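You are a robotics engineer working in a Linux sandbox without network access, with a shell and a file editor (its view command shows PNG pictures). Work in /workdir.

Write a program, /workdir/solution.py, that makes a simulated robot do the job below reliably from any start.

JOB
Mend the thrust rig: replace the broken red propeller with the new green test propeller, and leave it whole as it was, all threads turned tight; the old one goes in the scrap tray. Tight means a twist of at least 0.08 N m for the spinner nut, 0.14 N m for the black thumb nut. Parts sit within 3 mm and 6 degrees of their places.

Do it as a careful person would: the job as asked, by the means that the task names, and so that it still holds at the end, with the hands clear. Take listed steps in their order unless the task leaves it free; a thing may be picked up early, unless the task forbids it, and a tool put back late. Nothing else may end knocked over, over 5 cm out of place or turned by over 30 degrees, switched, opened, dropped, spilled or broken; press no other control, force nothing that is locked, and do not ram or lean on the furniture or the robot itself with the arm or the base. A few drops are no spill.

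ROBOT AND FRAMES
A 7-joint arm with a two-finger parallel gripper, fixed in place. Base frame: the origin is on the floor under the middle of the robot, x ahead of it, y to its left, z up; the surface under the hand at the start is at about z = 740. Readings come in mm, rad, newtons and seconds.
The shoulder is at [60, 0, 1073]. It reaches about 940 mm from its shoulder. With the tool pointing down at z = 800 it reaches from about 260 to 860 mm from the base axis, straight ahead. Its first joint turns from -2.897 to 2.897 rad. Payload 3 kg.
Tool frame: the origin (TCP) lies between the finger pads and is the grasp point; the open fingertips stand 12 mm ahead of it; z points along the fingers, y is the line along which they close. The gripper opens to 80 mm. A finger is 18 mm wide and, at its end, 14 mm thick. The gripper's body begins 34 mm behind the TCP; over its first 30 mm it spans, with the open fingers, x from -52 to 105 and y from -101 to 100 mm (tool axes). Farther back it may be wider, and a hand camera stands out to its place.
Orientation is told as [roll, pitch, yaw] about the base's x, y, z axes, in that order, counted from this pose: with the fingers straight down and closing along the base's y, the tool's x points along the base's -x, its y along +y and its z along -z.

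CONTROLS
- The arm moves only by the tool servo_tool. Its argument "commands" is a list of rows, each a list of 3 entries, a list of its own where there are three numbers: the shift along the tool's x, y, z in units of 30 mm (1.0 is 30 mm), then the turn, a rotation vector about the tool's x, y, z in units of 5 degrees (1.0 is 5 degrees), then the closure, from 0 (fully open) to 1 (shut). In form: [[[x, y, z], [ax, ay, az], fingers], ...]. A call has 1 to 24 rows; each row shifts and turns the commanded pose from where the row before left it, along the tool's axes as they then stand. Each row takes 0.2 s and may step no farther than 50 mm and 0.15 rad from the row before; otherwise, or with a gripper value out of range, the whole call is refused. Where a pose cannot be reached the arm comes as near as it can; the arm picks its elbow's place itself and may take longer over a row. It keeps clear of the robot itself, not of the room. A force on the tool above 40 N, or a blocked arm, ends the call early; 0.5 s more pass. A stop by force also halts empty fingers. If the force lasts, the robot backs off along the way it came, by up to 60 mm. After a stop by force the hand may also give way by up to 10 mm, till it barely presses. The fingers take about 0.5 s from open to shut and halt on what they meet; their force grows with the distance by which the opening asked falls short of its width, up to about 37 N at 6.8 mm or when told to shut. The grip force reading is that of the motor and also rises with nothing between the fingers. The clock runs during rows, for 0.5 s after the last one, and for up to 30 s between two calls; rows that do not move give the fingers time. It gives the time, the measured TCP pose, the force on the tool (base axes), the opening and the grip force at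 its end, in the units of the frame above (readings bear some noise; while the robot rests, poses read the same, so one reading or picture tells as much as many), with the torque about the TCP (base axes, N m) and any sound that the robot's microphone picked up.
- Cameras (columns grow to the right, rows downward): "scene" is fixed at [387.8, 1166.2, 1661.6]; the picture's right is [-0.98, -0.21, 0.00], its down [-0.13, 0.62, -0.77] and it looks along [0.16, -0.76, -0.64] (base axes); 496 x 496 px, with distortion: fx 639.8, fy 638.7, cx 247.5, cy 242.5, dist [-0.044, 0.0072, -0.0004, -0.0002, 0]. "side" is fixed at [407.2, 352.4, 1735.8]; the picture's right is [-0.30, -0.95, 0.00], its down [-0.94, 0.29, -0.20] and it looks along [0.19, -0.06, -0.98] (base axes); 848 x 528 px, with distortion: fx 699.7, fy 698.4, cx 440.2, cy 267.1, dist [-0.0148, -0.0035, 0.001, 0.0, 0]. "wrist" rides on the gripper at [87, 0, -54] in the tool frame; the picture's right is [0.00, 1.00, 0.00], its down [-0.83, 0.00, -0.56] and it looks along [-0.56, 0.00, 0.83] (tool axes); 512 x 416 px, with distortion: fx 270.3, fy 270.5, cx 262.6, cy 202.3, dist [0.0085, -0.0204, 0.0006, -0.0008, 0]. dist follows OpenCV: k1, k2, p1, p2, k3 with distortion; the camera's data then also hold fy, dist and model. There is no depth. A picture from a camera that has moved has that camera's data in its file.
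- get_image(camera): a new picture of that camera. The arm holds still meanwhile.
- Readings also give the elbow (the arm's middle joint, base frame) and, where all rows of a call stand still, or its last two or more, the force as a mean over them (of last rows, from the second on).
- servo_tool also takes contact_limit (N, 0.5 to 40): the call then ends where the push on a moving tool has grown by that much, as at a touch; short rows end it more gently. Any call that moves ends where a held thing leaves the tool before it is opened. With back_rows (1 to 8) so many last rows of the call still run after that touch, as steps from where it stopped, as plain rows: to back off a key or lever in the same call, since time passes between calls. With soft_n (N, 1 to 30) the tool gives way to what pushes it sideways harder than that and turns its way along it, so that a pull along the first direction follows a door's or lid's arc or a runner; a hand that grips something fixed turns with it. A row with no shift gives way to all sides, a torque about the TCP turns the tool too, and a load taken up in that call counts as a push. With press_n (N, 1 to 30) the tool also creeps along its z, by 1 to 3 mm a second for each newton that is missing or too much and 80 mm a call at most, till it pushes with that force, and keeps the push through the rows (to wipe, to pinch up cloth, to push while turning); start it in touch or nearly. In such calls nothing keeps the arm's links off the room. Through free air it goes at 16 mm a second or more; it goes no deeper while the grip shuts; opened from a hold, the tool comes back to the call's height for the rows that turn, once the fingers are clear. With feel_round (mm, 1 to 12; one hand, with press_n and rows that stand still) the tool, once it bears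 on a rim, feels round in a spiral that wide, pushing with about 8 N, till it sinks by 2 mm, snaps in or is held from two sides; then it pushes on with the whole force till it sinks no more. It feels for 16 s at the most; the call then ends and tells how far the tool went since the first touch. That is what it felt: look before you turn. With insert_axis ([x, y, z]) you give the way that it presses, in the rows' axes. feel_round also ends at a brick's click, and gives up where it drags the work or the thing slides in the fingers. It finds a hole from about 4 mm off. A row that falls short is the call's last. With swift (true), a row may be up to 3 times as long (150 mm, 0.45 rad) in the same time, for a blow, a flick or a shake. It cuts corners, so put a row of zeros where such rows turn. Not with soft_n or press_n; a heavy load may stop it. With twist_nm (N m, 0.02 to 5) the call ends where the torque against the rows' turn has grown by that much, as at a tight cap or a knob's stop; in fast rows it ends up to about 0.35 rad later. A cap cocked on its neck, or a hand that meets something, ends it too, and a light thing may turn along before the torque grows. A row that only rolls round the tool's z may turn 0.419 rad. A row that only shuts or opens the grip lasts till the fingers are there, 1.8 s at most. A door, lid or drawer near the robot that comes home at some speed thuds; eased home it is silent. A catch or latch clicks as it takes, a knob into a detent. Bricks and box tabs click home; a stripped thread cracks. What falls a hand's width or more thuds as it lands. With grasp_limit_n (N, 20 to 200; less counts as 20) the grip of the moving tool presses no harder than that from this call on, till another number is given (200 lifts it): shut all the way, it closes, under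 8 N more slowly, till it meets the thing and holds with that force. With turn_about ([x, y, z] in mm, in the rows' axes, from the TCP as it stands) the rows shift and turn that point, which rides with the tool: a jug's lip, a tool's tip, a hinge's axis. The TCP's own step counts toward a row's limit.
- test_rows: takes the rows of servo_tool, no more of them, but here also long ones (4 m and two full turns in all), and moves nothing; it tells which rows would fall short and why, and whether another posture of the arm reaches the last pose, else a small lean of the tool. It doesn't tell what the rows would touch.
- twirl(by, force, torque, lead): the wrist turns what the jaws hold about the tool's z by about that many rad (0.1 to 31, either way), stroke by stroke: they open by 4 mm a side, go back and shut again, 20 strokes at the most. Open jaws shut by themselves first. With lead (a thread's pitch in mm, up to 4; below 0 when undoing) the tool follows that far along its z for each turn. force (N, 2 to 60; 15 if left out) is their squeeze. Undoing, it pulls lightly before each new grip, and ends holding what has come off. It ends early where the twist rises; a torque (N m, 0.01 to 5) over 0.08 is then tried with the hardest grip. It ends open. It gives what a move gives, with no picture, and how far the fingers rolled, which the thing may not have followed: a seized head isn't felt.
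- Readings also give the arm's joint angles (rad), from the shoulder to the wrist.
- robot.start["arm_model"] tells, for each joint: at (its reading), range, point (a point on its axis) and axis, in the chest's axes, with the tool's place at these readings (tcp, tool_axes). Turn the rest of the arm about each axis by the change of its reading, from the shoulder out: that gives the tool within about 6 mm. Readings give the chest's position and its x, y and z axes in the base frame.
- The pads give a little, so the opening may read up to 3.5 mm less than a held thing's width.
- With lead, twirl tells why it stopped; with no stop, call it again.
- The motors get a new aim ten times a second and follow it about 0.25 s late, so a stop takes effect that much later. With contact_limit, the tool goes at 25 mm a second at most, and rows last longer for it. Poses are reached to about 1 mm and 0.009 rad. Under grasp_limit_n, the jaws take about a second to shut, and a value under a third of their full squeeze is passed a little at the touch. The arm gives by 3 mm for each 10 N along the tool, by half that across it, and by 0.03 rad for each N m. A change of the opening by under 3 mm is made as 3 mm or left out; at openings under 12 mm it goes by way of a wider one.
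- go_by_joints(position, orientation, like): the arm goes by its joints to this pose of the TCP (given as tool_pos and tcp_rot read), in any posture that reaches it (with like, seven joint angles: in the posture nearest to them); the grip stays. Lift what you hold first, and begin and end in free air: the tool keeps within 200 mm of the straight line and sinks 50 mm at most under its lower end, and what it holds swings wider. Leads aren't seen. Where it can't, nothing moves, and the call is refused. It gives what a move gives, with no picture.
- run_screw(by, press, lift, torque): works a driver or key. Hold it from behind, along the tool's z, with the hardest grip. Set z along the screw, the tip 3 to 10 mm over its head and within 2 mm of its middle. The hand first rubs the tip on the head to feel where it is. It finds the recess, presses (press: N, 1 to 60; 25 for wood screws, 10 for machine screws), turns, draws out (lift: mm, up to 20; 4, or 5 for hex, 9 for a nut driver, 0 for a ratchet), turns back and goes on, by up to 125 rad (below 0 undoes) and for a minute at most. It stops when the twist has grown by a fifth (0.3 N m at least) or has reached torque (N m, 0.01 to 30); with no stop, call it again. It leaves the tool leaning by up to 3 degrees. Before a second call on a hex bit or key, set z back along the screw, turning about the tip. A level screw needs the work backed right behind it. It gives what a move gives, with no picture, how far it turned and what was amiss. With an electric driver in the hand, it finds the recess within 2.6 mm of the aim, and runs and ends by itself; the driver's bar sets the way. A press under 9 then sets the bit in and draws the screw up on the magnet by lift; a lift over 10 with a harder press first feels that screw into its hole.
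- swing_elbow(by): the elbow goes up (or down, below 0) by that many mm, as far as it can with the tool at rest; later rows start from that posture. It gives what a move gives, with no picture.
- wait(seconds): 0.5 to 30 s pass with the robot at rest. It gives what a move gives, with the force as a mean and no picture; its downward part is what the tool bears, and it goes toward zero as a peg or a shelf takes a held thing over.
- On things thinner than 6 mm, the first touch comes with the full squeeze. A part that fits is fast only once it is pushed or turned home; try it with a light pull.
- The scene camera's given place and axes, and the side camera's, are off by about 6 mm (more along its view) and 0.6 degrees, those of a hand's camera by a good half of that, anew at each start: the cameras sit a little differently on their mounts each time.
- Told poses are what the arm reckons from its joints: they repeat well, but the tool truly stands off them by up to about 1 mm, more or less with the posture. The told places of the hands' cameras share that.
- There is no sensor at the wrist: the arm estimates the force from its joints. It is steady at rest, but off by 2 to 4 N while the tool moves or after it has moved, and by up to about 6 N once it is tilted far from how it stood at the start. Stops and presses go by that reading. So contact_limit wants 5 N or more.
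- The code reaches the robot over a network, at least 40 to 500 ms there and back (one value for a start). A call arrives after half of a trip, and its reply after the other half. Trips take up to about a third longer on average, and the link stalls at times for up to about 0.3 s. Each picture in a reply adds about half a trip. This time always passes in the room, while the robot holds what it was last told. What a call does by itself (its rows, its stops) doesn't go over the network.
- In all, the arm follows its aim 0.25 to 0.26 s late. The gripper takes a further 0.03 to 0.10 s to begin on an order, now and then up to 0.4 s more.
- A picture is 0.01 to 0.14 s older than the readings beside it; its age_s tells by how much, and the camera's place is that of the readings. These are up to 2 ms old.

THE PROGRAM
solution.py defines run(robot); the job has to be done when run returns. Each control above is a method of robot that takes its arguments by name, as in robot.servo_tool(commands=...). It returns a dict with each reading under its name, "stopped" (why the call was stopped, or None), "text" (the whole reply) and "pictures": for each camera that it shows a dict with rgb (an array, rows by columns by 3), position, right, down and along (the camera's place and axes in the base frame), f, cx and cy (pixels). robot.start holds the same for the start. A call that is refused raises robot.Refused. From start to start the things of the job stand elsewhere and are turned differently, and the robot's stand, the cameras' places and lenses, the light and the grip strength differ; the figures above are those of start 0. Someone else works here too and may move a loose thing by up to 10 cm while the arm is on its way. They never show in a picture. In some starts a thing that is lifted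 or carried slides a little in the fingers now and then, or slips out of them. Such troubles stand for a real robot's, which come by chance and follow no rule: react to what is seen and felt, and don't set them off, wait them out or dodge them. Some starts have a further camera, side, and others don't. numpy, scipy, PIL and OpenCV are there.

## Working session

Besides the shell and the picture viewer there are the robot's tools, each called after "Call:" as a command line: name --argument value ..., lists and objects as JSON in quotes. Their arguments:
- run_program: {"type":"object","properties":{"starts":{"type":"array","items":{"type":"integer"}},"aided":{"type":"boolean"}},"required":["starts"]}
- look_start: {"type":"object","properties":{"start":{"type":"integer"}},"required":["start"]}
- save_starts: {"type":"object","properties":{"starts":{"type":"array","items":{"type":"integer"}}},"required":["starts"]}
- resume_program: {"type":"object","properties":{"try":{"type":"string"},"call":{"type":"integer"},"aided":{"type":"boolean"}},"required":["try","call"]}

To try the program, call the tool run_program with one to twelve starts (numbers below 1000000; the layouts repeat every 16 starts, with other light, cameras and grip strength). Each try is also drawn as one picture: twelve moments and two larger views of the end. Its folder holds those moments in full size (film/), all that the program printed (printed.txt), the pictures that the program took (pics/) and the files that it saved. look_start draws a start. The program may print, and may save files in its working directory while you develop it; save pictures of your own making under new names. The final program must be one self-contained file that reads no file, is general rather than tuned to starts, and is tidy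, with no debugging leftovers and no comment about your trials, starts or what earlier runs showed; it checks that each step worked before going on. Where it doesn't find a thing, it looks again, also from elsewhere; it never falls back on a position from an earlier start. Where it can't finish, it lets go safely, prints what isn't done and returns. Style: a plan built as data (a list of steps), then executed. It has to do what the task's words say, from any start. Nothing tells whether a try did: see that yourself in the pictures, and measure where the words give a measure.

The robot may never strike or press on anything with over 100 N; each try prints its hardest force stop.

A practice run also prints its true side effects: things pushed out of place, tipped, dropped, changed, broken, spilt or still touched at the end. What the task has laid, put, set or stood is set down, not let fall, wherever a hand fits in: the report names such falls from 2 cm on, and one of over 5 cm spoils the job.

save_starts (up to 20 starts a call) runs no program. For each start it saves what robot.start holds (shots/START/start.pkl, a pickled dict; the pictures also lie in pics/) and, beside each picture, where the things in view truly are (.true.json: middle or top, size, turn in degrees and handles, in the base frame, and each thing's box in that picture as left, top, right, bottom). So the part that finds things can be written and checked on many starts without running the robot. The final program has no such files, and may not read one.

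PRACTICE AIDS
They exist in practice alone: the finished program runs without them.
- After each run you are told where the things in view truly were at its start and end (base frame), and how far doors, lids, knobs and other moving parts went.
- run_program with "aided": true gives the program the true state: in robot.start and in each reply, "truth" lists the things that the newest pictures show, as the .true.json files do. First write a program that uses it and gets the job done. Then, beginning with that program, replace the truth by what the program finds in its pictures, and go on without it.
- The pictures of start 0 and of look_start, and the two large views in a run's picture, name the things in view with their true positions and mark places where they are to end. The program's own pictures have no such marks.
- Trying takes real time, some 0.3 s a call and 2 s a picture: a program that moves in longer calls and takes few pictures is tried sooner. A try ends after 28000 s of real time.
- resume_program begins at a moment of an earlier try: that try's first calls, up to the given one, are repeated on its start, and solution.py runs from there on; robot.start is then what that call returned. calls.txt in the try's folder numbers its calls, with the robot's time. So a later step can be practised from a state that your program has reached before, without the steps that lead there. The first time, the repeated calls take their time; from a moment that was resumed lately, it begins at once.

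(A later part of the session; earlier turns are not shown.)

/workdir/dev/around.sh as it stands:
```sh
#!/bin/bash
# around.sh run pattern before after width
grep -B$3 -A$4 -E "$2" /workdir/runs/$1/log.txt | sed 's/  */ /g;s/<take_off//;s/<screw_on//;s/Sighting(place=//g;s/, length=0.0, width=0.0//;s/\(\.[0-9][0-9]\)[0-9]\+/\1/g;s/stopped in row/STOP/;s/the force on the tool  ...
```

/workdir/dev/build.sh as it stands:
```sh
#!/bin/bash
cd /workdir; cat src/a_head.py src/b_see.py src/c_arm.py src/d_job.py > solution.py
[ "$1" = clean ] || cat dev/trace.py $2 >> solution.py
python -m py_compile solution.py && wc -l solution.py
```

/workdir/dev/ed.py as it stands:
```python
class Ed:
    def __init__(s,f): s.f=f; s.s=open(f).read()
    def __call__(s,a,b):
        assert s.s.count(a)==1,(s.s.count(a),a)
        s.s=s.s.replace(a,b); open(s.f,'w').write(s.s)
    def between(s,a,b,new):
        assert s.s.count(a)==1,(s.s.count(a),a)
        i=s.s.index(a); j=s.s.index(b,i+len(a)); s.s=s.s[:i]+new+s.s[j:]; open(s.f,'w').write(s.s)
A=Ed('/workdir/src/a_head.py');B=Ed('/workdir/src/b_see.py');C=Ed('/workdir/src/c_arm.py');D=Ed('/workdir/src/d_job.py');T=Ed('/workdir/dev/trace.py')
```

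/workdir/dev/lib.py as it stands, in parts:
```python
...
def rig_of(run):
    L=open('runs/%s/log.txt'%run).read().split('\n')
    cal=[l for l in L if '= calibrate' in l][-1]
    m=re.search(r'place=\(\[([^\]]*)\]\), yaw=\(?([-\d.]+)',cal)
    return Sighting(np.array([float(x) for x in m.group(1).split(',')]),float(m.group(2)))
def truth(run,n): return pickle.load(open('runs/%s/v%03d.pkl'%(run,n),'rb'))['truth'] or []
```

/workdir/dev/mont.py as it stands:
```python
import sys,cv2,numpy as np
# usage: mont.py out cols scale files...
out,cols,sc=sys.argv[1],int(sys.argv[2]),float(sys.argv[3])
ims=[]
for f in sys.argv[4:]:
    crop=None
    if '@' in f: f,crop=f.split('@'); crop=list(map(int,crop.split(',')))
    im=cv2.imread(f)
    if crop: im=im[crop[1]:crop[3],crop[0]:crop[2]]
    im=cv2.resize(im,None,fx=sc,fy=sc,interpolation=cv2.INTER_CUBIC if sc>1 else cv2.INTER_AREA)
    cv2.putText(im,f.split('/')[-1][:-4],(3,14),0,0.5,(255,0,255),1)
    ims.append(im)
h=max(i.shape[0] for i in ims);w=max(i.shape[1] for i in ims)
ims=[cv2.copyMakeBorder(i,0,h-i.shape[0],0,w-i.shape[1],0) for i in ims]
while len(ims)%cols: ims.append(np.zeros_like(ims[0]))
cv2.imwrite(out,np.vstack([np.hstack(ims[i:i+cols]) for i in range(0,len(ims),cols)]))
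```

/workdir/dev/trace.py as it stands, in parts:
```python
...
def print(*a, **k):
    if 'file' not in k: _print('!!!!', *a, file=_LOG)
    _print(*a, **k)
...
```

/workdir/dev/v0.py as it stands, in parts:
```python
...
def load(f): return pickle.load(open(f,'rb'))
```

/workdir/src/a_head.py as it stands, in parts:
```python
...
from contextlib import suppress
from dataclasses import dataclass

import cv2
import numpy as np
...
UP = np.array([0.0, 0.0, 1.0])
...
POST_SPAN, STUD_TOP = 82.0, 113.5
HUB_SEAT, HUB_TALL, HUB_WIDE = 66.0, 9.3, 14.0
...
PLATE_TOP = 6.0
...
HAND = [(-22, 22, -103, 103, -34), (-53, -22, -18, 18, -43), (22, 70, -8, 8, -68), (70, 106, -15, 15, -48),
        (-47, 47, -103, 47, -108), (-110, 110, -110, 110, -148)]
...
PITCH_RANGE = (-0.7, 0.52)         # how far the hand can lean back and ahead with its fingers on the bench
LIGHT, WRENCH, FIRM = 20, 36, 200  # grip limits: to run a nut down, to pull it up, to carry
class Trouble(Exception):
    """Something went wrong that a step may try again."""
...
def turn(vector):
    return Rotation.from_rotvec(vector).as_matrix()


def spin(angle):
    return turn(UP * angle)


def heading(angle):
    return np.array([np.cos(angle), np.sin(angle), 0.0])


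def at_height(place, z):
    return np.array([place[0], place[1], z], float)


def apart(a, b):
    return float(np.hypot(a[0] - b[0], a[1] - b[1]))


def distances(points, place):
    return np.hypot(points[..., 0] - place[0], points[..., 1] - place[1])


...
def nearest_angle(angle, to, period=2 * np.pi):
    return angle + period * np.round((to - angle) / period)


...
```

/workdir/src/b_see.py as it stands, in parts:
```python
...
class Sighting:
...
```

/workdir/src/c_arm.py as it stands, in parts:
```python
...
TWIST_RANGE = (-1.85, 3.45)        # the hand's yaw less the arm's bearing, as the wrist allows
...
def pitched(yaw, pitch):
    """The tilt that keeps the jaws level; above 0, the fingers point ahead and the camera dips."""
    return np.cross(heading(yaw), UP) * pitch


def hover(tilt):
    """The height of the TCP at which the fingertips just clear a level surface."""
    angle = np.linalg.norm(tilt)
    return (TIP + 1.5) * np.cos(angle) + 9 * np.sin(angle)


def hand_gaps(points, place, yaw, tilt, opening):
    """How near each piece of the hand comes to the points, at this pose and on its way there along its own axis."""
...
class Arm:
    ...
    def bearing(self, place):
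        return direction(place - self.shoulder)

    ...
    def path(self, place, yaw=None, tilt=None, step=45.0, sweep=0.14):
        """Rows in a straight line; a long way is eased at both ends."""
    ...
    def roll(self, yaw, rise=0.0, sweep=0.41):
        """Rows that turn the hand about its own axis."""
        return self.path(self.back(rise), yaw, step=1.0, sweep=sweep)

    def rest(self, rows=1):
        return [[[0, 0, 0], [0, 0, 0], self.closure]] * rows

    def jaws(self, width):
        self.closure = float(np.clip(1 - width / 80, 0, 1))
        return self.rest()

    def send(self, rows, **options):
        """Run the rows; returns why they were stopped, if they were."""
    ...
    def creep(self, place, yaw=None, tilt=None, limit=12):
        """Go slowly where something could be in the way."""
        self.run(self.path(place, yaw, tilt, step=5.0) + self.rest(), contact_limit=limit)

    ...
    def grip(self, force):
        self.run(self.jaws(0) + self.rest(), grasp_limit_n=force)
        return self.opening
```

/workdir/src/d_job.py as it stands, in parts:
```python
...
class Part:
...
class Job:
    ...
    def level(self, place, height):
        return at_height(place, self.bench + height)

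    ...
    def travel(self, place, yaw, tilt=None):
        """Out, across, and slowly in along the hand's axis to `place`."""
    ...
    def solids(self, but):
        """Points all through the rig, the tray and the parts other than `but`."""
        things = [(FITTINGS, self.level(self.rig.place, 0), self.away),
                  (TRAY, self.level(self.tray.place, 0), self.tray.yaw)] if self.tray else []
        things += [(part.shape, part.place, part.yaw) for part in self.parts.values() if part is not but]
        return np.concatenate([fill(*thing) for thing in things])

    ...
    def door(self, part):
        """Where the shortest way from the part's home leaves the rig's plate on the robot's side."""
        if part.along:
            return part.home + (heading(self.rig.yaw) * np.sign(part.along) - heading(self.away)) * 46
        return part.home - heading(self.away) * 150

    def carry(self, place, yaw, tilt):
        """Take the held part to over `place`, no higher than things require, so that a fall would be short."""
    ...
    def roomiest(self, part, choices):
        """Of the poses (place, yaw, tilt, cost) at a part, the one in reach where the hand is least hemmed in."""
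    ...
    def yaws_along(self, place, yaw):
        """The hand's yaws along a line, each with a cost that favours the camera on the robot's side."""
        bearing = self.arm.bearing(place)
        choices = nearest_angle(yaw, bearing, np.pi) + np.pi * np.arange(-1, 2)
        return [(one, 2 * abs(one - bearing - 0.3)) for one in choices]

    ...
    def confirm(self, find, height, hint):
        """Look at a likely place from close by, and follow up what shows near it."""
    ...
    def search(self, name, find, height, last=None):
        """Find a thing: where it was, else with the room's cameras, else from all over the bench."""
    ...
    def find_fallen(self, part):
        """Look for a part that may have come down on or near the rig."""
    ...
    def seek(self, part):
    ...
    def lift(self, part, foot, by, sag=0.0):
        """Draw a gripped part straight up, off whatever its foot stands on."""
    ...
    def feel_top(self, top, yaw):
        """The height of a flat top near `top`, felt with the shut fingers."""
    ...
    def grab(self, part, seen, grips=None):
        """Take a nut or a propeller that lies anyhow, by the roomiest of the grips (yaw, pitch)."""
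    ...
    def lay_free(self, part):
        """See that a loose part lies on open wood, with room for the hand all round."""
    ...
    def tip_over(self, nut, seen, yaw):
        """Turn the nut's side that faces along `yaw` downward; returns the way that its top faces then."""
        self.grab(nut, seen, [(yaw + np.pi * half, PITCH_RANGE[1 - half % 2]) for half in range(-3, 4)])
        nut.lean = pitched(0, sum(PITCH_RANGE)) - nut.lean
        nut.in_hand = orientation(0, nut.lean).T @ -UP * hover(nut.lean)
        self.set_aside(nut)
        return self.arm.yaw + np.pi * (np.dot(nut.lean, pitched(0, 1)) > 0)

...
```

```bash
cd /workdir; dev/around.sh 023_start4 'did not get the far' 0 14 220; python dev/mont.py view/m.png 3 1 runs/023_start3/v097.png runs/023_start0/v105.png runs/023_start0/v106.png runs/023_start4/v116.png runs/023_start4/v117.png runs/023_start3/v096.png;  dev/around.sh 023_start0 'not where it was seen' 22 0 200 | head -16; dev/around.sh 023_start3 'not where it was seen' 22 0 200 | head -16
```

```text
!!!! screw the far thumb nut on tight: the jaws did not get the far thumb nut
 622 1286.5 v117 look wrist 
 623 1288.3 recover [416.5 313.3 754.6] y2.09 [-0.1 -0.1] F [-0.8 -2.4 -1.4] Tz 0.03 op 30.1 g 0.1 
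 624 1293.8 recover conta=20 [416.3 312.9 872.3] y2.09 [-0.1 -0.1] F [-0.3 -1.8 -2.6] Tz -0.08 op 30.1 g 0.1 
 625 1296.0 recover conta=20 [416.8 313.2 906.3] y2.09 [-0.2 0. ] F [ 0.5 -2.3 -1.7] Tz 0.05 op 30.1 g 0.1 
 626 1300.2 travel<look_at<confirm [395.5 295.8 931.1] y0.73 [-0. -0.2] F [-0.7 -1.1 -1.5] Tz 0.04 op 30.1 g 0.1 
 627 1300.2 v118 look<look_at<confirm wrist 
 = find_nuts [([392.63, 405.98, 748.8 ]), yaw=1.31, score=(1.0), length=(24.73), width=(18.77))]
 628 1303.3 travel<look_at<confirm [375.5 385.1 930.3] y0.88 [0.1 0.4] F [-0.6 -2.2 -1.3] Tz 0.03 op 30.1 g 0.0 
 629 1303.3 v119 look<look_at<confirm wrist [('black thu', [393, 407, 746], -102, 0)]
 = find_nuts [([392.91, 406.05, 748.8 ]), yaw=1.00, score=(1.0), length=(22.36), width=(19.29))]
 630 1307.5 travel<look_at<come_close [395. 395.4 906.7] y1.77 [-0.1 -0.1] F [-0.5 -2.6 0.1] Tz 0.21 op 30.1 g 0.1 
 631 1312.0 creep<travel<look_at conta=12 [395.6 395.5 816.6] y1.77 [-0.2 -0.2] F [ 0.2 0.2 -1.6] Tz 0.08 op 30.1 g 0.0 
 632 1312.0 v120 look<look_at<come_close wrist [('black thu', [393, 407, 746], -102, 0)]
 = find_nuts [([393.52, 405.54, 748.8 ]), yaw=1.88, score=(1.0), length=(27.67), width=(19.93))]
!!!! screw the spinner nut on tight: the hand does not get to its place
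 469 841.1 v102 look wrist 
 470 842.8 recover conta=20 [621.6 408.6 866.9] y1.06 [ 0.4 -0.1] F [-0.7 0.9 0.8] Tz 0.01 op 14.4 g 36.0 
 = roomiest (([384.72, 255.95, 754.8 ]), (1.06), ([0., 0., 0.]))
 471 848.4 carry<_dropping<lower_onto [411.2 302.9 807.3] y1.06 [-0.3 0.1] F [-0.1 -0.1 1.2] Tz 0.15 op 14.4 g 37.1 
 472 850.4 carry<_dropping<lower_onto [383.5 254.9 772.7] y1.06 [-0.3 0.1] F [0.3 0.2 0.2] Tz 0.26 op 14.4 g 37.0 
 473 856.1 touch<lower_onto<set_aside conta=5 [383.8 254.7 754.9] y1.06 [-0.3 0.1] F [0.2 1.1 1.5] Tz 0.33 op 14.4 g 36.9 STOP 24: (contact)
 474 857.1 touch<lower_onto<set_aside [383.9 254.7 754.8] y1.06 [-0.2 0.1] F [0. 0. 6.4] Tz 0.33 op 14.4 g 37.4 
 475 857.9 touch<lower_onto<set_aside [383.9 254.8 754.8] y1.06 [-0.2 0.1] F [0.1 0.7 4. ] Tz 0.34 op 14.4 g 37.1 
 = touch 754.8
 476 857.9 v103 look<set_aside<lay_free wrist 
 477 859.3 let_go<set_aside<lay_free [383.9 254.8 754.8] y1.06 [-0.2 0.1] F [0.3 1.2 1.3] Tz 0.32 op 28.8 g 0.1 
 478 861.5 creep<let_go<set_aside conta=12 [383.5 254.9 789.4] y1.06 [-0.3 0.1] F [-0.3 0.4 -0.6] Tz 0.00 op 28.8 g 0.0 
 479 861.5 v104 look<set_aside<lay_free wrist 
 480 863.8 rise<travel<look_at [384. 255.3 905.8] y1.06 [-0.2 0.1] F [-0.7 -0.4 0.1] Tz 0.22 op 28.8 g 0.2 
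 481 865.8 travel<look_at<confirm [362.4 238.4 931.1] y0.67 [ 0. -0.2] F [-0.7 1.1 -0.5] Tz 0.23 op 28.8 g 0.1 
 447 865.6 travel<overviews<note_scene [585.1 462.3 916. ] y0.00 [-0.1 0.1] F [-0.1 0.1 0. ] Tz -0.04 op 79.8 g 0.0 
 448 865.6 v094 look<overviews<note_scene wrist [('green tes', [675, 462, 811], 36, 180)]
 449 868.1 travel<overviews<note_scene [ 504.4 462.4 1070.5] y0.00 [-0.1 0.1] F [-0.7 -0.4 0.2] Tz -0.07 op 79.8 g 0.1 
 450 868.1 v095 look<overviews<note_scene wrist []
#### screw the spinner nut on tight t=868
 451 871.2 travel<look_at<confirm [376.1 306.8 930.6] y0.77 [ 0.1 -0.1] F [ 0.9 0.2 -1.3] Tz -0.01 op 79.8 g 0.1 
 452 871.2 v096 look<look_at<confirm wrist [('spinner n', [405, 323, 747], 69, 121)]
 = find_nuts [([397.66, 321.29, 755.8 ]), yaw=-2.69, score=(1.0), length=(16.31), width=(13.41))]
 453 873.3 feel_top<centre_nut<start_thread [376.2 306.7 930.6] y0.77 [ 0.1 -0.1] F [ 0.8 0.3 -1.3] Tz -0.04 op 0.0 g 32.5 
 454 874.4 travel<feel_top<centre_nut [397.6 321.4 905.6] y0.76 [-0.1 -0.1] F [-0.5 -0.9 1. ] Tz 0.11 op 0.0 g 33.1 
 455 879.8 creep<travel<feel_top conta=12 [397.9 321.2 790.3] y0.76 [-0.1 -0.1] F [0.1 0.9 0.1] Tz 0.17 op 0.0 g 32.9 
 456 881.0 creep<travel<feel_top conta=12 [398.1 321.2 781.5] y0.76 [-0.1 -0.1] F [-1.3 -0.5 1.4] Tz 0.18 op 0.0 g 32.5 
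 457 884.8 touch<feel_top<centre_nut conta=5 [397.9 321.3 771.4] y0.76 [-0.1 -0.1] F [0.4 0.4 2.4] Tz 0.06 op 0.0 g 32.4 STOP 15: (contact)
 458 885.8 touch<feel_top<centre_nut [397.8 321.7 771.1] y0.76 [-0. -0.2] F [-0.8 0.1 6.3] Tz 0.08 op 0.0 g 32.6 
 459 886.7 touch<feel_top<centre_nut [398. 321.3 771.4] y0.76 [-0.1 -0.1] F [-0.2 0.6 2. ] Tz 0.04 op 0.0 g 32.3 
 = touch 771.1
```

View /workdir/view/m.png

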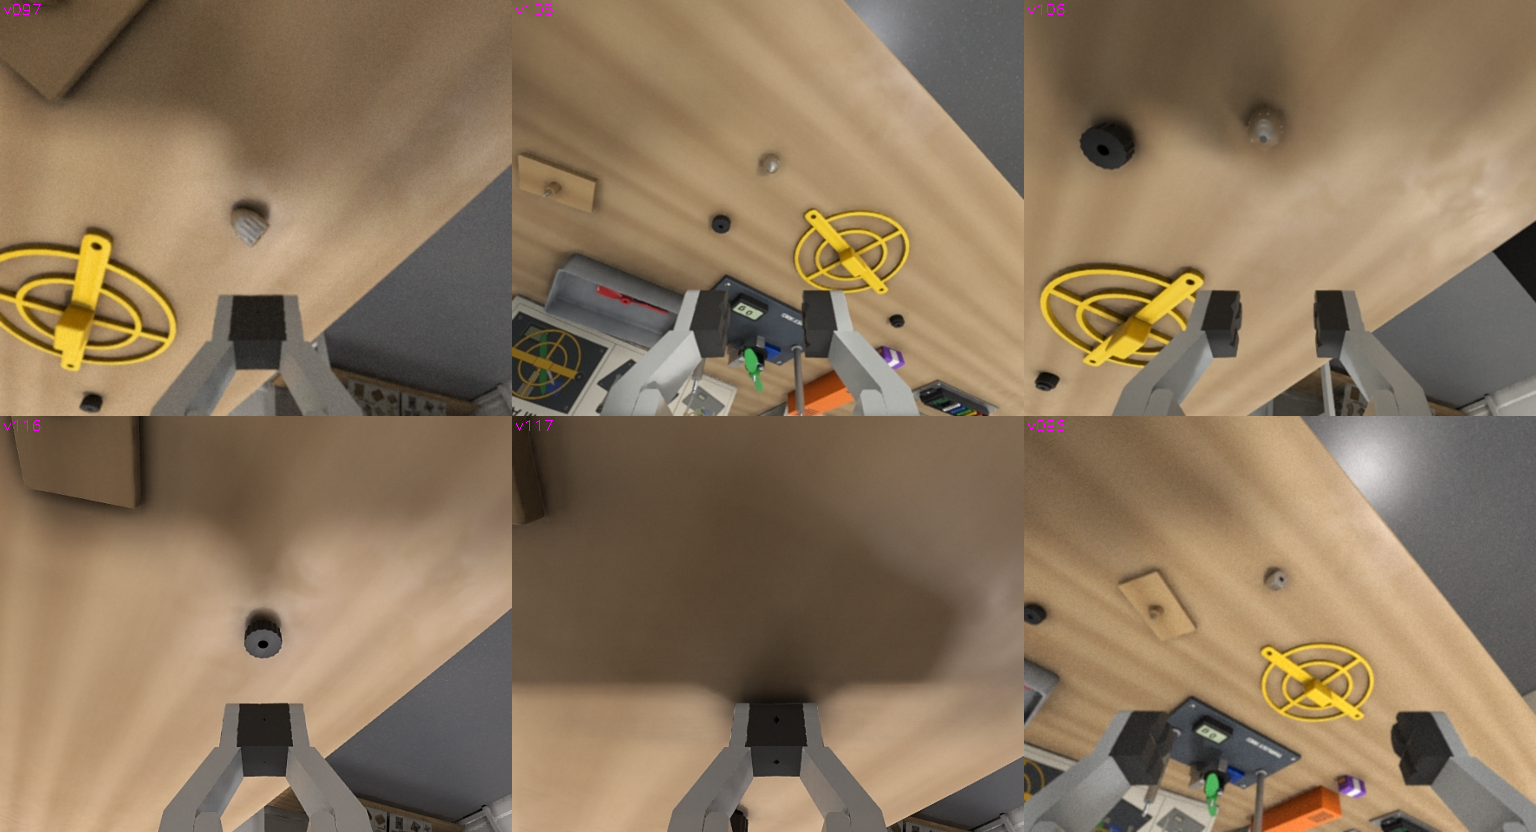

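```bash
cd /workdir; sed -n '/ 480  933.9/,/#### put the guard/p' runs/023_start3/log.txt | sed 's/  */ /g;s/<take_off//;s/<screw_on//;s/Sighting(place=//g;s/stopped in row/STOP/;s/the force on the tool changed by.*/(contact)/;s/the torque grew.*/(twist)/' | grep -E 'look|grip|= |!!!' | cut -c1-200 | head -50; echo; grep -h "spinner n', \[" runs/02[0-3]_*/log.txt | grep -o "('spinner n', \[[0-9, -]*\], [-0-9]*, [0-9]*)" | awk -F'[],[]' '{print $5, $8}' | sort | uniq -c | sort -k3 -n | awk '$3+0>10' | head -30
```

```text
 480 933.9 v101 look wrist [('spinner n', [406, 323, 747], 69, 121)]
 483 944.0 travel<look_at<confirm [378.7 302.3 930.8] y0.76 [ 0.2 -0.2] F [ 0.9 -1.2 0.3] Tz -0.13 op 30.1 g 0.1 
 484 944.0 v102 look<look_at<confirm wrist [('spinner n', [406, 323, 747], 69, 121)]
 = find_nuts [([398.49, 320.84, 755.8 ]), yaw=-2.6229255006766192, score=(1.0), length=(16.80661549731589), width=(13.394175491366237))]
 = touch 770.8
 = feel_top 758.8
 498 976.3 grip<stand_up<centre_nut grasp=20 [398. 321.4 754.1] y0.36 [0. 0.2] F [ 0.2 -1.4 0.6] Tz 0.09 op 15.0 g 21.0 
 500 979.8 grip<stand_up<centre_nut grasp=20 [412.1 326.2 754. ] y0.36 [0.1 0.1] F [-1.3 0.9 0.3] Tz 0.06 op 14.6 g 20.0 
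 = roomiest (([397.1 , 320.32, 756.99]), (0.358776833910617), ([ 0.18, -0.49, 0. ]))
 508 999.2 grip<grab<tip_over grasp=200 [398.5 319.8 757. ] y0.36 [ 10.3 -28. ] F [-2. 1.7 0.2] Tz -0.07 op 14.9 g 42.1 
 509 999.2 v103 look<grab<tip_over wrist [('spinner n', [405, 323, 748], 73, 124)]
 511 1000.9 v104 look<grab<tip_over wrist [('spinner n', [405, 323, 756], 73, 124)]
 = roomiest (([394.9 , 325.91, 756.92]), (0.358776833910617), ([-0.24, 0.66, 0. ]))
 = touch 760.2
 517 1016.0 v105 look<set_aside<tip_over wrist [('spinner n', [389, 325, 751], 56, 166)]
 520 1020.0 v106 look<set_aside<tip_over wrist [('spinner n', [404, 326, 748], 101, 90)]
 = tip_over 0.35917485423011236
 521 1023.0 rise<travel<look_at [509.1 368.8 905.8] y0.36 [-13.8 37.4] F [ 0.4 -2.5 -1.1] Tz -0.21 op 28.8 g 0.1 
 522 1026.5 travel<look_at<confirm [375.5 308.1 931.2] y0.77 [ 0.2 -0. ] F [ 0.6 0.4 -0.7] Tz -0.13 op 28.8 g 0.0 
 523 1026.5 v107 look<look_at<confirm wrist [('spinner n', [404, 326, 748], 101, 90)]
 = find_nuts [([404.21, 324.58, 755.8 ]), yaw=-2.8945449431872716, score=(1.0), length=(24.376032685664835), width=(14.915658103839654))]
 = touch 767.9
 = feel_top 755.9
 537 1060.1 grip<stand_up<centre_nut grasp=20 [404.1 325.5 753.9] y0.36 [0.3 0.1] F [-1.4 -1.3 0.5] Tz 0.07 op 14.9 g 20.5 
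 539 1063.6 grip<stand_up<centre_nut grasp=20 [418.3 330.6 753.4] y0.36 [0.3 0.1] F [-1.2 -1.4 0.1] Tz -0.16 op 14.2 g 21.0 
 = roomiest (([402.81, 324.06, 756.99]), (0.3561996122034655), ([ 0.18, -0.49, 0. ]))
 547 1083.0 grip<grab<tip_over grasp=200 [402.7 324.8 756.6] y0.35 [ 10.2 -27.9] F [-1.4 0.9 1.1] Tz 0.21 op 14.6 g 42.0 
 548 1083.0 v108 look<grab<tip_over wrist [('spinner n', [403, 325, 749], 112, 91)]
 550 1084.7 v109 look<grab<tip_over wrist [('spinner n', [403, 325, 756], 112, 91)]
 = roomiest (([394.9 , 325.91, 756.93]), (0.3561996122034655), ([-0.24, 0.65, 0. ]))
 = touch 756.3
 558 1102.2 v110 look<set_aside<tip_over wrist [('spinner n', [389, 323, 752], 136, 21)]
 561 1106.0 v111 look<set_aside<tip_over wrist [('spinner n', [393, 325, 750], 138, 0)]
 = tip_over 0.3581890069345775
 562 1109.0 rise<travel<look_at [512.1 369.3 905. ] y0.36 [-13.7 37.4] F [ 0.5 -2.5 -1.9] Tz -0.28 op 29.4 g 0.2 
 563 1112.5 travel<look_at<confirm [376.2 306.7 931. ] y0.77 [-0.1 -0.1] F [ 0. -1.1 -0.6] Tz 0.02 op 29.4 g 0.0 
 564 1112.5 v112 look<look_at<confirm wrist [('spinner n', [393, 325, 750], 138, 0)]
 = find_nuts [([392.04, 324.56, 755.8 ]), yaw=0.7929130761272016, score=(1.0), length=(11.664275545292176), width=(8.139469063078838))]
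 = touch 773.0
 = feel_top 761.0
 573 1133.3 travel<look_at<come_close [397. 315.4 906.4] y2.02 [ 0. -0.] F [-0.8 0.2 0.5] Tz 0.07 op 0.0 g 32.3 
 574 1137.8 creep<travel<look_at conta=12 [396.9 315.5 815.8] y2.02 [ 0. -0.] F [-0.4 -0.8 0.8] Tz 0.06 op 0.0 g 32.2 
 575 1137.8 v113 look<look_at<come_close wrist [('spinner n', [393, 325, 750], 138, 0)]
 = find_nuts [([392.87, 324.9 , 755.8 ]), yaw=2.033473433799326, score=(1.0), length=(14.75977778786351), width=(8.724350189127506))]
 578 1143.8 grip<shut_on<centre_nut grasp=20 [392.3 325. 754.4] y2.02 [ 0. -0.] F [-1. -0.4 1. ] Tz 0.22 op 14.7 g 20.2 
 580 1147.7 grip<shut_on<centre_nut grasp=20 [392.6 325.4 754.3] y0.45 [0.3 0.3] F [-0.1 -0.6 -0.2] Tz -0.03 op 14.6 g 20.7 
 581 1148.8 grip<shut_on<centre_nut grasp=200 [392.6 325.4 754.3] y0.45 [0.3 0.3] F [-0.1 -0.6 -0.2] Tz 0.01 op 14.2 g 41.8 
 582 1148.8 v114 look<centre_nut<start_thread wrist [('spinner n', [392, 325, 751], 137, 0)]
 584 1150.4 v115 look<centre_nut<start_thread wrist [('spinner n', [392, 325, 758], 137, 0)]
 592 1165.7 v116 look<start_thread wrist [('green tes', [675, 462, 811], 36, 180), ('spinner n', [675, 461, 840], 174, 0)]

      1  752  20)
      1  752  21)
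      1  752  60)
      3  748  88)
      1  748  89)
      1  755  90)
     14  756  90)
     21  748  90)
      1  749  91)
      1  756  91)
      6  755  121)
     34  747  121)
      1  748  122)
      1  755  122)
      1  756  122)
      1  762  122)
      3  747  122)
      1  748  124)
      1  756  124)
      3  748  135)
      9  749  136)
      1  751  166)
```

```bash
cd /workdir; for r in runs/02[123]_*; do grep -B3 -A6 -h "= feel_top 7[4-7]" $r/log.txt | grep -E "feel_top 7|look.*\[\(" | sed 's/  */ /g' | cut -c1-170 | awk -v r=$r '/feel_top 7/{printf "%s %s\n", r, $0; next}{print "      ", $0}' ; done | head -70; grep -h "= feel_top 86" runs/023*/log.txt | tr '\n' ' ' | sed 's/ *= feel_top//g'
```

```text
runs/023_start1  = feel_top 752.3
        522 1070.1 v110 look<look_at<come_close wrist [('black thu', [470, 333, 746], 180, 0), ('black thu', [425, 272, 746], 179, 0)]
runs/023_start1  = feel_top 760.2
runs/023_start1  = feel_top 752.3
runs/023_start1  = feel_top 752.4
        734 1537.9 v140 look<look_at<come_close wrist [('black thu', [427, 273, 746], 175, 180)]
runs/023_start1  = feel_top 752.4
        775 1622.1 v147 look<look_at<come_close wrist [('black thu', [429, 272, 746], -167, 180)]
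runs/023_start1  = feel_top 752.1
runs/023_start1  = feel_top 752.3
runs/023_start1  = feel_top 752.3
runs/023_start1  = feel_top 752.3
runs/023_start14  = feel_top 761.1
        470 966.4 v103 look<look_at<come_close wrist [('spinner n', [427, 289, 750], -155, 0), ('black thu', [513, 252, 746], -180, 0)]
runs/023_start22  = feel_top 759.5
runs/023_start22  = feel_top 762.1
        454 959.5 v093 look<look_at<come_close wrist [('spinner n', [512, 571, 750], 123, 0)]
runs/023_start3  = feel_top 759.1
        463 897.6 v097 look<look_at<come_close wrist [('spinner n', [405, 323, 747], 69, 121)]
        464 897.6 v098 look wrist [('spinner n', [405, 323, 747], 69, 121)]
runs/023_start3  = feel_top 759.1
        479 933.9 v100 look<look_at<come_close wrist [('spinner n', [406, 323, 747], 69, 121)]
        480 933.9 v101 look wrist [('spinner n', [406, 323, 747], 69, 121)]
runs/023_start3  = feel_top 758.8
runs/023_start3  = feel_top 755.9
runs/023_start3  = feel_top 761.0
        575 1137.8 v113 look<look_at<come_close wrist [('spinner n', [393, 325, 750], 138, 0)]
runs/023_start3  = feel_top 752.3
        837 1640.6 v149 look<look_at<come_close wrist [('black thu', [605, 170, 746], -22, 0)]
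runs/023_start4  = feel_top 752.2
        487 997.5 v097 look<look_at<come_close wrist [('black thu', [448, 616, 746], -178, 0)]
runs/023_start4  = feel_top 752.4
        543 1114.0 v109 look<look_at<come_close wrist [('black thu', [447, 618, 746], -122, 0)]
runs/023_start9  = feel_top 752.6
        505 959.7 v102 look<look_at<come_close wrist [('black thu', [478, 519, 746], 5, 180)]
runs/023_start9  = feel_top 760.5
runs/023_start9  = feel_top 760.3
runs/023_start9  = feel_top 752.6
        655 1274.0 v125 look<look_at<come_close wrist [('black thu', [475, 520, 746], -91, 0)]
 862.0 862.0 862.1 861.6 862.9 862.1 862.8 861.8 861.8 862.0 861.5 862.1 
```

```bash
cd /workdir; python - <<'E'
exec(open('dev/ed.py').read())
# parts
D("""    along: float = 0.0             # its place along the guard's bar
""","""    along: float = 0.0             # its place along the guard's bar
    door: tuple = (-150, 0, 0)     # from its home to where it is carried on and off the rig, in the rig's axes
    spread: float = 16.0           # how much wider than it the jaws open
""")
D("""                  seat=HUB_SEAT, reach=65)
    parts = [Part('near thumb nut', along=-POST_SPAN, **thumb),
             Part('far thumb nut', along=POST_SPAN, **thumb),""","""                  seat=HUB_SEAT, reach=65, spread=30)
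    parts = [Part('near thumb nut', along=-POST_SPAN, door=(-46, -46, 0), **thumb),
             Part('far thumb nut', along=POST_SPAN, door=(-90, 0, 0), **thumb),""")
D.between("    def over(self, place, tilt):","    def travel(",'''    def over(self, place, tilt):
        """Where a hand that backs out of `place` along its own axis is clear of the rig, however it is rolled."""
        back, clear = turn(tilt) @ UP, self.CLEAR + 60 * max(np.linalg.norm(tilt) - 0.15, 0)
        return place + back * max(self.bench + clear - place[2], 0) / back[2]

    def rise(self):
        arm = self.arm
        over = self.over(arm.aim, arm.tilt)
        if arm.place[2] < over[2] - 3:
            arm.creep(over) if np.linalg.norm(arm.tilt) > 0.2 else arm.run(arm.path(over, step=25))

''')
D.between("    def door(self, part):","    def carry(",'''    def door(self, part):
        return part.home + spin(self.away) @ part.door

''')
D.between("        clouds = [points[distances(points, choices[0][0])","    def yaws_along(",'''        clouds = [points[distances(points, choices[0][0]) < 300] for points in (self.solids(part), self.clutter)]

        def hemmed_in(place, yaw, tilt, cost):
            known, other = (hand_gaps(points[points[:, 2] > place[2] - hover(tilt) + 1], place, yaw, tilt,
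                                      part.wide + part.spread) for points in clouds)
            if known[:len(HAND)].min() < 1.5:
                return np.inf
            return cost + np.sum(400 * np.exp(-known / 2) + 60 * np.exp(-other / 2))

        costs = [hemmed_in(*choice) for choice in choices]
        if min(costs) == np.inf:
            raise Trouble(f'there is no room for the hand at the {part.name}')
        return choices[np.argmin(costs)][:3]

''')
D.between("        if grips is None:\n            yaws = seen.yaw","    def lay_free(",'''        if grips is None:
            yaws = ([(seen.yaw + half * np.pi + askew, 25 * abs(askew)) for half in range(-2, 4)
                     for askew in (0, -0.35, 0.35, -0.7, 0.7)] if part.colour else
                    [(bearing + more, 0) for more in np.arange(*TWIST_RANGE, 0.2)])
            grips = [(yaw, pitch, cost + 20 * abs(pitch) + abs(yaw - bearing))
                     for yaw, cost in yaws for pitch in (*PITCH_RANGE, -0.5, -0.3, -0.15, 0, 0.15, 0.35)]

        def ground(place):
            under = solids[(distances(solids, place) < 4) & (solids[:, 2] < self.bench + 45), 2]
            return at_height(place, under.max(initial=self.bench))

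        sight = seen.place - seen.eye
        foot = ground(seen.place + sight * (ground(seen.place)[2] + part.middle - seen.place[2]) / sight[2])
        choices = []
        for yaw, pitch, cost in grips:
            tilt = pitched(yaw, pitch)
            place = foot + UP * hover(tilt) - heading(yaw) * 3 * np.sin(pitch)
            again = sum(apart(place, at) < 15 and abs(yaw - at_yaw) < 0.5 and np.linalg.norm(tilt - at_tilt) < 0.2
                        for at, at_yaw, at_tilt in self.vain_grips)
            choices.append((place, yaw, tilt, cost + 40 * again))
        place, yaw, tilt = self.roomiest(part, choices)
        self.vain_grips.append((place, yaw, tilt))
        self.rise()
        arm.run(arm.jaws(part.wide + part.spread))
        self.travel(place + turn(tilt) @ UP * 12, yaw, tilt)
        arm.send(arm.path(place, step=1.5) + arm.rest(), contact_limit=7)
        if not 1.5 < arm.grip(FIRM) < part.wide + 10:
            raise Trouble(f'the jaws did not get the {part.name}')
        self.lift(part, foot, 8, sag=0.25 * part.reach)
        self.vain_grips.clear()

''')
D("by the roomiest of the grips (yaw, pitch).","by the roomiest of the grips (yaw, pitch, cost).")
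D.between("    def tip_over(self","        nut.lean = pitched(0, sum(",'''    def tip_over(self, nut, seen, yaw):
        """Turn the nut's side that faces along `yaw` downward; returns the way that its top faces then.

        The hand has to lean for that. Where it has no room to, the nut is first swivelled on the bench.
        """
        arm, pose = self.arm, nut.place + UP * nut.grip
        grips = [(yaw + swivel + np.pi * half, PITCH_RANGE[1 - half % 2], 10 * abs(swivel))
                 for swivel in np.arange(-3, 4) * np.pi / 4 for half in range(-3, 4)]
        _, best, tilt = self.roomiest(nut, [(pose, one, pitched(one, pitch), cost) for one, pitch, cost in grips])
        pitch = np.dot(tilt, pitched(best, 1))
        swivel = nearest_angle(best + np.pi * (pitch < 0) - yaw, 0)
        if abs(swivel) > 0.1:
            arm.run(arm.jaws(nut.wide + nut.spread))
            self.travel(pose, nearest_angle(yaw, arm.bearing(pose) + 0.8 - swivel / 2, np.pi))
            arm.grip(LIGHT)
            arm.run(arm.roll(arm.yaw + swivel, sweep=0.2) + arm.jaws(nut.wide + nut.spread) + arm.rest())
            seen = self.seek(nut)
        self.grab(nut, seen, [(best, pitch, 0)])
''')
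D("""            if not nut.fell or abs(self.feel_top(either, bearing) - self.bench - nut.tall) < 3:""",
"""            if not nut.fell or -1.8 < self.feel_top(either, bearing) - self.bench - nut.tall < 3:""")
D("""        self.check_guard()

    def check_guard(self):""","""        try:
            self.check_guard()
        except Trouble:
            guard.on_rig, guard.fell = False, True
            raise

    def check_guard(self):""")
D("""        seen = self.confirm(find, height, part.place)
        if part.fell and (not seen or apart(seen.place, self.rig.place) < 175):
            seen = self.find_fallen(part) or seen
""","""        seen = self.confirm(find, height, part.place)
        if part.fell and (not seen or apart(seen.place, self.rig.place) < 175):
            fallen = self.find_fallen(part)
            if fallen and (not seen or part is self.guard or apart(fallen.place, seen.place) > 15):
                seen = fallen
""")
E
grep -n "def spread\|spread(" src/*.py | head; dev/build.sh
cat > dev/t13.py <<'E'
exec(open('dev/lib.py').read()); exec(open('src/c_arm.py').read()); exec(open('src/d_job.py').read())
class R: pass
class Done(Exception): pass
def job_for(run):
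    r=R(); r.start=pickle.load(open('shots/%d/start.pkl'%(int(run.split('start')[1])%16),'rb')); j=Job(r)
    j.rig=rig_of(run); j.bench=j.rig.place[2]-99; b=j.arm.bearing(j.rig.place)
    j.rig.yaw=nearest_angle(j.rig.yaw,b,np.pi); j.away=nearest_angle(j.rig.yaw+np.pi/2,b,np.pi)
    j.tray=Sighting(np.array([0,-900,0.])); j.clutter=np.zeros((0,3))
    for p in j.parts.values(): p.home=j.level(j.rig.place+heading(j.rig.yaw)*p.along,p.seat); p.place,p.yaw=p.home,j.rig.yaw
    def stop(): raise Done
    j.rise=stop
    return j
for d in sorted(glob.glob('runs/020_*')+glob.glob('runs/023_*')):
    run=d[5:]; L=open(d+'/log.txt').read().split('\n')
    for i,l in enumerate(L):
        if not l.startswith('DROPAT') or 'guard' in l: continue
        name=re.search(r'(near thumb nut|far thumb nut|spinner nut|red propeller|green propeller)',l).group(1)
        j=job_for(run); part=j.parts[name]; far=np.array([0,-2000,0.])
        ov=[int(x.split()[2][1:]) for x in L[i:] if 'look<overview' in x][:2]
        pre=[int(x.split()[2][1:]) for x in L[:i] if 'look<overview' in x][-2:]
        if not ov: continue
        T=truth(run,ov[-1])+truth(run,ov[0]); T0=sum((truth(run,n) for n in pre),[])
        key=name.split()[-2]
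        c=[t for t in T if key in t['name'] and t['centre'][2]<790 and apart(t['centre'],j.rig.place)<200 and all(np.linalg.norm(np.array(t['centre'])-u['centre'])>5 for u in T0 if key in u['name'])]
        if not c: continue
        t=c[0]
        if not part.along:
            for n in ('guard','near thumb nut','far thumb nut'): j.parts[n].place=far
        j.parts['green propeller'].place=far; j.parts['red propeller'].yaw=j.rig.yaw-0.96
        if part.colour: j.parts['red propeller'].place=far; j.parts['spinner nut'].place=far
        p=np.array(t['centre'],float); seen=Sighting(p,np.radians(t['yaw']),eye=p+UP*300)
        loc=(spin(-j.away)@(p-j.level(j.rig.place,0))).round()
        try: j.grab(part,seen)
        except Done:
            place,yaw,tilt=j.vain_grips[-1]; S=j.solids(part); g=hand_gaps(S[S[:,2]>place[2]-hover(tilt)+1],place,yaw,tilt,part.wide+part.spread)
            print(run,name,loc,'tilt',t['tilt'],'| yaw %.2f pitch %.2f'%(yaw-j.away,np.dot(tilt,pitched(yaw,1))),'askew %.2f'%nearest_angle(yaw-seen.yaw,0,np.pi) if part.colour else '','z %.0f'%(place[2]-j.bench),'body %.1f fingers %.1f'%(g[:6].min(),g[6:].min()))
        except Trouble as e: print(run,name,loc,e)
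E
time python dev/t13.py
```

```text
src/b_see.py:159:def spread(points, score=1.0):
src/b_see.py:206:        found = [spread(points, wood) for points, wood in chart.blobs(colour(chart.rgb) > least, bridge=7)]
src/b_see.py:243:    found = [(spread(points, wood), len(points) * chart.step ** 2) for points, wood in chart.blobs(mask, skip=hidden)]
1811 solution.py
020_start0 far thumb nut [-45. 142.   5.] tilt 0 | yaw -1.03 pitch 0.00  z 14 body 11.6 fingers 11.7
020_start0 spinner nut [-52.  -0.  17.] tilt 0 | yaw 2.83 pitch -0.70  z 22 body 13.9 fingers 0.0
020_start0 red propeller [-109.   20.    5.] tilt 14 | yaw 0.37 pitch 0.00 askew -0.70 z 14 body 30.5 fingers 15.0
020_start0 green propeller [-82. -28.  10.] tilt 22 | yaw 3.16 pitch -0.70 askew -0.35 z 16 body 46.1 fingers 2.8
020_start1 far thumb nut [ -8. 191.   9.] tilt 90 | yaw 3.13 pitch -0.70  z 16 body 10.2 fingers 42.0
020_start1 spinner nut [-150.  103.    7.] tilt 90 | yaw 0.79 pitch 0.00  z 14 body 41.0 fingers 42.7
020_start1 red propeller [-124.   25.    4.] tilt 180 | yaw 1.66 pitch -0.30 askew 0.00 z 16 body 15.1 fingers 14.9
020_start1 green propeller [-98.  12.  10.] tilt 175 | yaw 0.14 pitch 0.00 askew -0.35 z 14 body 26.6 fingers 11.9
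020_start12 near thumb nut [   3. -126.    5.] tilt 0 | yaw 1.52 pitch 0.52  z 16 body 13.7 fingers 7.7
020_start12 far thumb nut [-62. 112.   8.] tilt 41 | yaw -1.14 pitch 0.00  z 14 body 4.4 fingers 2.3
020_start12 spinner nut [-68.  -3.  17.] tilt 0 | yaw 2.53 pitch -0.70  z 22 body 9.2 fingers 4.5
020_start12 red propeller [-117.   17.    4.] tilt 0 | yaw -0.82 pitch 0.00 askew 0.00 z 14 body 21.5 fingers 11.5
020_start12 green propeller [-107.   58.    8.] tilt 21 | yaw 0.32 pitch 0.00 askew 0.00 z 14 body 30.5 fingers 14.2
020_start13 far thumb nut [-44. 144.   5.] tilt 0 | yaw -0.67 pitch 0.15  z 15 body 21.3 fingers 7.0
020_start13 spinner nut [-16.  19.  15.] there is no room for the hand at the spinner nut
020_start13 red propeller [-45.  56.  12.] tilt 180 | yaw 3.02 pitch 0.00 askew -0.35 z 20 body 12.4 fingers 20.9
020_start13 green propeller [-58.  30.  11.] tilt 0 | yaw 3.39 pitch 0.00 askew -0.35 z 20 body 10.5 fingers 10.5
020_start14 far thumb nut [-22.  88.  13.] there is no room for the hand at the far thumb nut
020_start14 spinner nut [-184.  -20.    7.] tilt 88 | yaw 0.63 pitch 0.00  z 14 body 53.2 fingers 79.5
020_start14 red propeller [-27.  29.  14.] tilt 90 | yaw 2.93 pitch -0.70 askew -0.70 z 22 body 15.8 fingers 5.7
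020_start14 green propeller [-80.  52.   9.] tilt 162 | yaw 3.21 pitch -0.70 askew -0.35 z 16 body 29.1 fingers 0.6
020_start26 far thumb nut [-36. 191.   5.] tilt 180 | yaw 1.04 pitch 0.00  z 14 body 23.9 fingers 56.1
020_start26 spinner nut [-86.  -8.   9.] tilt 0 | yaw 3.05 pitch -0.70  z 16 body 25.4 fingers 4.0
020_start26 red propeller [-115.   23.    3.] tilt 0 | yaw 0.77 pitch 0.00 askew -0.70 z 14 body 24.6 fingers 11.1
020_start26 green propeller [-78.   9.   7.] tilt 43 | yaw 2.43 pitch -0.70 askew 0.70 z 16 body 12.8 fingers 0.0
020_start3 far thumb nut [ -2. 124.   5.] there is no room for the hand at the far thumb nut
020_start3 spinner nut [-71.   2.  17.] tilt 0 | yaw 2.66 pitch -0.30  z 22 body 8.8 fingers 5.5
020_start3 red propeller [-82.  35.   9.] tilt 13 | yaw 3.20 pitch -0.70 askew 0.70 z 16 body 39.9 fingers 2.2
020_start3 green propeller [-44.   0.  11.] tilt 0 | yaw 3.32 pitch -0.30 askew -0.35 z 22 body 8.2 fingers 0.0
020_start5 far thumb nut [-75. 115.   9.] tilt 156 | yaw -0.92 pitch 0.00  z 14 body 13.7 fingers 11.8
020_start5 spinner nut [-151.  -19.    7.] tilt 90 | yaw 0.60 pitch 0.00  z 14 body 37.8 fingers 48.9
020_start5 red propeller [-87.   8.   7.] tilt 26 | yaw 3.43 pitch -0.70 askew -0.70 z 16 body 32.8 fingers 0.9
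020_start5 green propeller [-111.   41.    4.] tilt 180 | yaw 0.62 pitch 0.00 askew -0.70 z 14 body 24.7 fingers 10.3
020_start6 far thumb nut [-39. 185.   5.] tilt 0 | yaw 3.31 pitch -0.70  z 16 body 22.0 fingers 34.6
020_start6 spinner nut [-81.  39.   8.] tilt 136 | yaw 3.21 pitch -0.70  z 16 body 30.0 fingers 1.8
020_start6 red propeller [-115.  -15.    3.] tilt 0 | yaw -0.82 pitch 0.00 askew 0.35 z 14 body 25.8 fingers 10.1
020_start6 green propeller [-88.  23.   7.] tilt 163 | yaw -0.05 pitch -0.15 askew 0.35 z 15 body 11.3 fingers 5.7
020_start9 far thumb nut [-83. 163.   5.] tilt 180 | yaw 1.58 pitch 0.00  z 14 body 20.2 fingers 48.8
020_start9 spinner nut [-53.   0.  17.] tilt 0 | yaw 2.77 pitch -0.70  z 22 body 17.1 fingers 0.0
020_start9 red propeller [-111.   16.    3.] tilt 0 | yaw -0.70 pitch 0.00 askew 0.35 z 14 body 22.0 fingers 8.8
020_start9 green propeller [-91.  -2.  11.] tilt 5 | yaw -0.09 pitch -0.15 askew -0.70 z 15 body 12.7 fingers 7.6
023_start0 far thumb nut [-20. 171.   5.] tilt 180 | yaw -0.43 pitch 0.15  z 15 body 22.2 fingers 27.8
023_start1 red propeller [-56.  16.  11.] tilt 0 | yaw 0.58 pitch 0.15 askew 0.00 z 21 body 3.1 fingers 0.5
023_start1 far thumb nut [-55. 127.   9.] tilt 90 | yaw -1.08 pitch 0.00  z 14 body 6.3 fingers 1.6
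023_start12 spinner nut [-106.    4.    6.] tilt 121 | yaw 0.18 pitch 0.00  z 14 body 16.8 fingers 20.0
023_start12 green propeller [-84.  11.   8.] tilt 28 | yaw 3.06 pitch -0.70 askew -0.35 z 16 body 45.2 fingers 2.4
023_start14 far thumb nut [-38. 134.   5.] tilt 0 | yaw -0.13 pitch 0.52  z 16 body 12.1 fingers 0.0
023_start14 green propeller [-149.   -1.    8.] tilt 0 | yaw 1.05 pitch 0.00 askew 0.00 z 14 body 30.5 fingers 33.1
023_start2 red propeller [-63.  51.  10.] tilt 0 | yaw -0.70 pitch 0.35 askew 0.70 z 22 body 14.5 fingers 20.1
023_start21 far thumb nut [-17. 117.   5.] tilt 0 | yaw 2.84 pitch -0.70  z 16 body 3.6 fingers 0.0
023_start22 near thumb nut [ -37. -117.    4.] tilt 0 | yaw 1.59 pitch 0.52  z 16 body 15.9 fingers 3.3
023_start22 spinner nut [-102.    6.    5.] tilt 121 | yaw 0.19 pitch 0.00  z 14 body 16.3 fingers 15.1
023_start3 spinner nut [-22.   8.  14.] there is no room for the hand at the spinner nut
023_start3 green propeller [-109.   99.    4.] tilt 180 | yaw 0.45 pitch 0.00 askew -0.70 z 14 body 27.6 fingers 12.6
023_start3 far thumb nut [-49.  90.  13.] tilt 0 | yaw -0.68 pitch 0.52  z 22 body 11.3 fingers 24.2
023_start4 near thumb nut [-87. -64.   5.] tilt 0 | yaw 3.19 pitch -0.70  z 16 body 6.4 fingers 5.7
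023_start4 near thumb nut [-92. -58.   5.] tilt 0 | yaw 0.01 pitch 0.52  z 16 body 16.4 fingers 8.6
023_start5 near thumb nut [ -41. -121.    5.] tilt 0 | yaw 1.58 pitch 0.52  z 16 body 20.9 fingers 5.1
023_start7 near thumb nut [ -26. -118.    6.] tilt 0 | yaw 1.68 pitch 0.52  z 16 body 9.6 fingers 2.3
023_start7 spinner nut [-38.  -3.  18.] tilt 0 | yaw 2.82 pitch -0.70  z 22 body 2.4 fingers 0.0
023_start9 near thumb nut [-134.  -62.    5.] tilt 180 | yaw 0.56 pitch 0.00  z 14 body 22.6 fingers 32.4
real	0m13.632s
user	0m10.992s
sys	0m0.221s
```

```bash
cd /workdir; python - <<'E'
exec(open('dev/ed.py').read())
D("""        choices = []
        for yaw, pitch, cost in grips:
            tilt = pitched(yaw, pitch)
            place = foot + UP * hover(tilt) - heading(yaw) * 3 * np.sin(pitch)
""","""        choices = []
        for (yaw, pitch, cost), higher in product(grips, (0, PLATE_TOP - 1)):
            tilt = pitched(yaw, pitch)
            place = foot + UP * (hover(tilt) + higher) - heading(yaw) * 3 * np.sin(pitch)
""")
D("choices.append((place, yaw, tilt, cost + 40 * again))","choices.append((place, yaw, tilt, cost + 6 * higher + 40 * again))")
A("from dataclasses import dataclass\n","from dataclasses import dataclass\nfrom itertools import product\n")
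s=D.s.replace("part.spread","part.margin").replace("nut.spread","nut.margin").replace("spread=30","margin=30").replace("    spread: float = 16.0 ","    margin: float = 16.0 ")
open(D.f,'w').write(s)
E
sed -i 's/part.spread/part.margin/' dev/t13.py; python dev/t13.py | awk '$NF<4 || /room/' | cut -c1-150; dev/build.sh
```

```text
020_start0 spinner nut [-52.  -0.  17.] tilt 0 | yaw 2.83 pitch -0.70  z 22 body 13.9 fingers 0.0
020_start13 spinner nut [-16.  19.  15.] there is no room for the hand at the spinner nut
020_start14 far thumb nut [-22.  88.  13.] there is no room for the hand at the far thumb nut
020_start3 far thumb nut [ -2. 124.   5.] there is no room for the hand at the far thumb nut
020_start3 green propeller [-44.   0.  11.] tilt 0 | yaw 3.32 pitch -0.30 askew -0.35 z 22 body 8.2 fingers 0.0
020_start9 spinner nut [-53.   0.  17.] tilt 0 | yaw 2.77 pitch -0.70  z 22 body 17.1 fingers 0.0
023_start1 red propeller [-56.  16.  11.] tilt 0 | yaw 3.72 pitch -0.70 askew 0.00 z 27 body 4.4 fingers 2.3
023_start3 spinner nut [-22.   8.  14.] there is no room for the hand at the spinner nut
023_start7 spinner nut [-38.  -3.  18.] tilt 0 | yaw 2.82 pitch -0.70  z 22 body 2.4 fingers 0.0
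1812 solution.py
```

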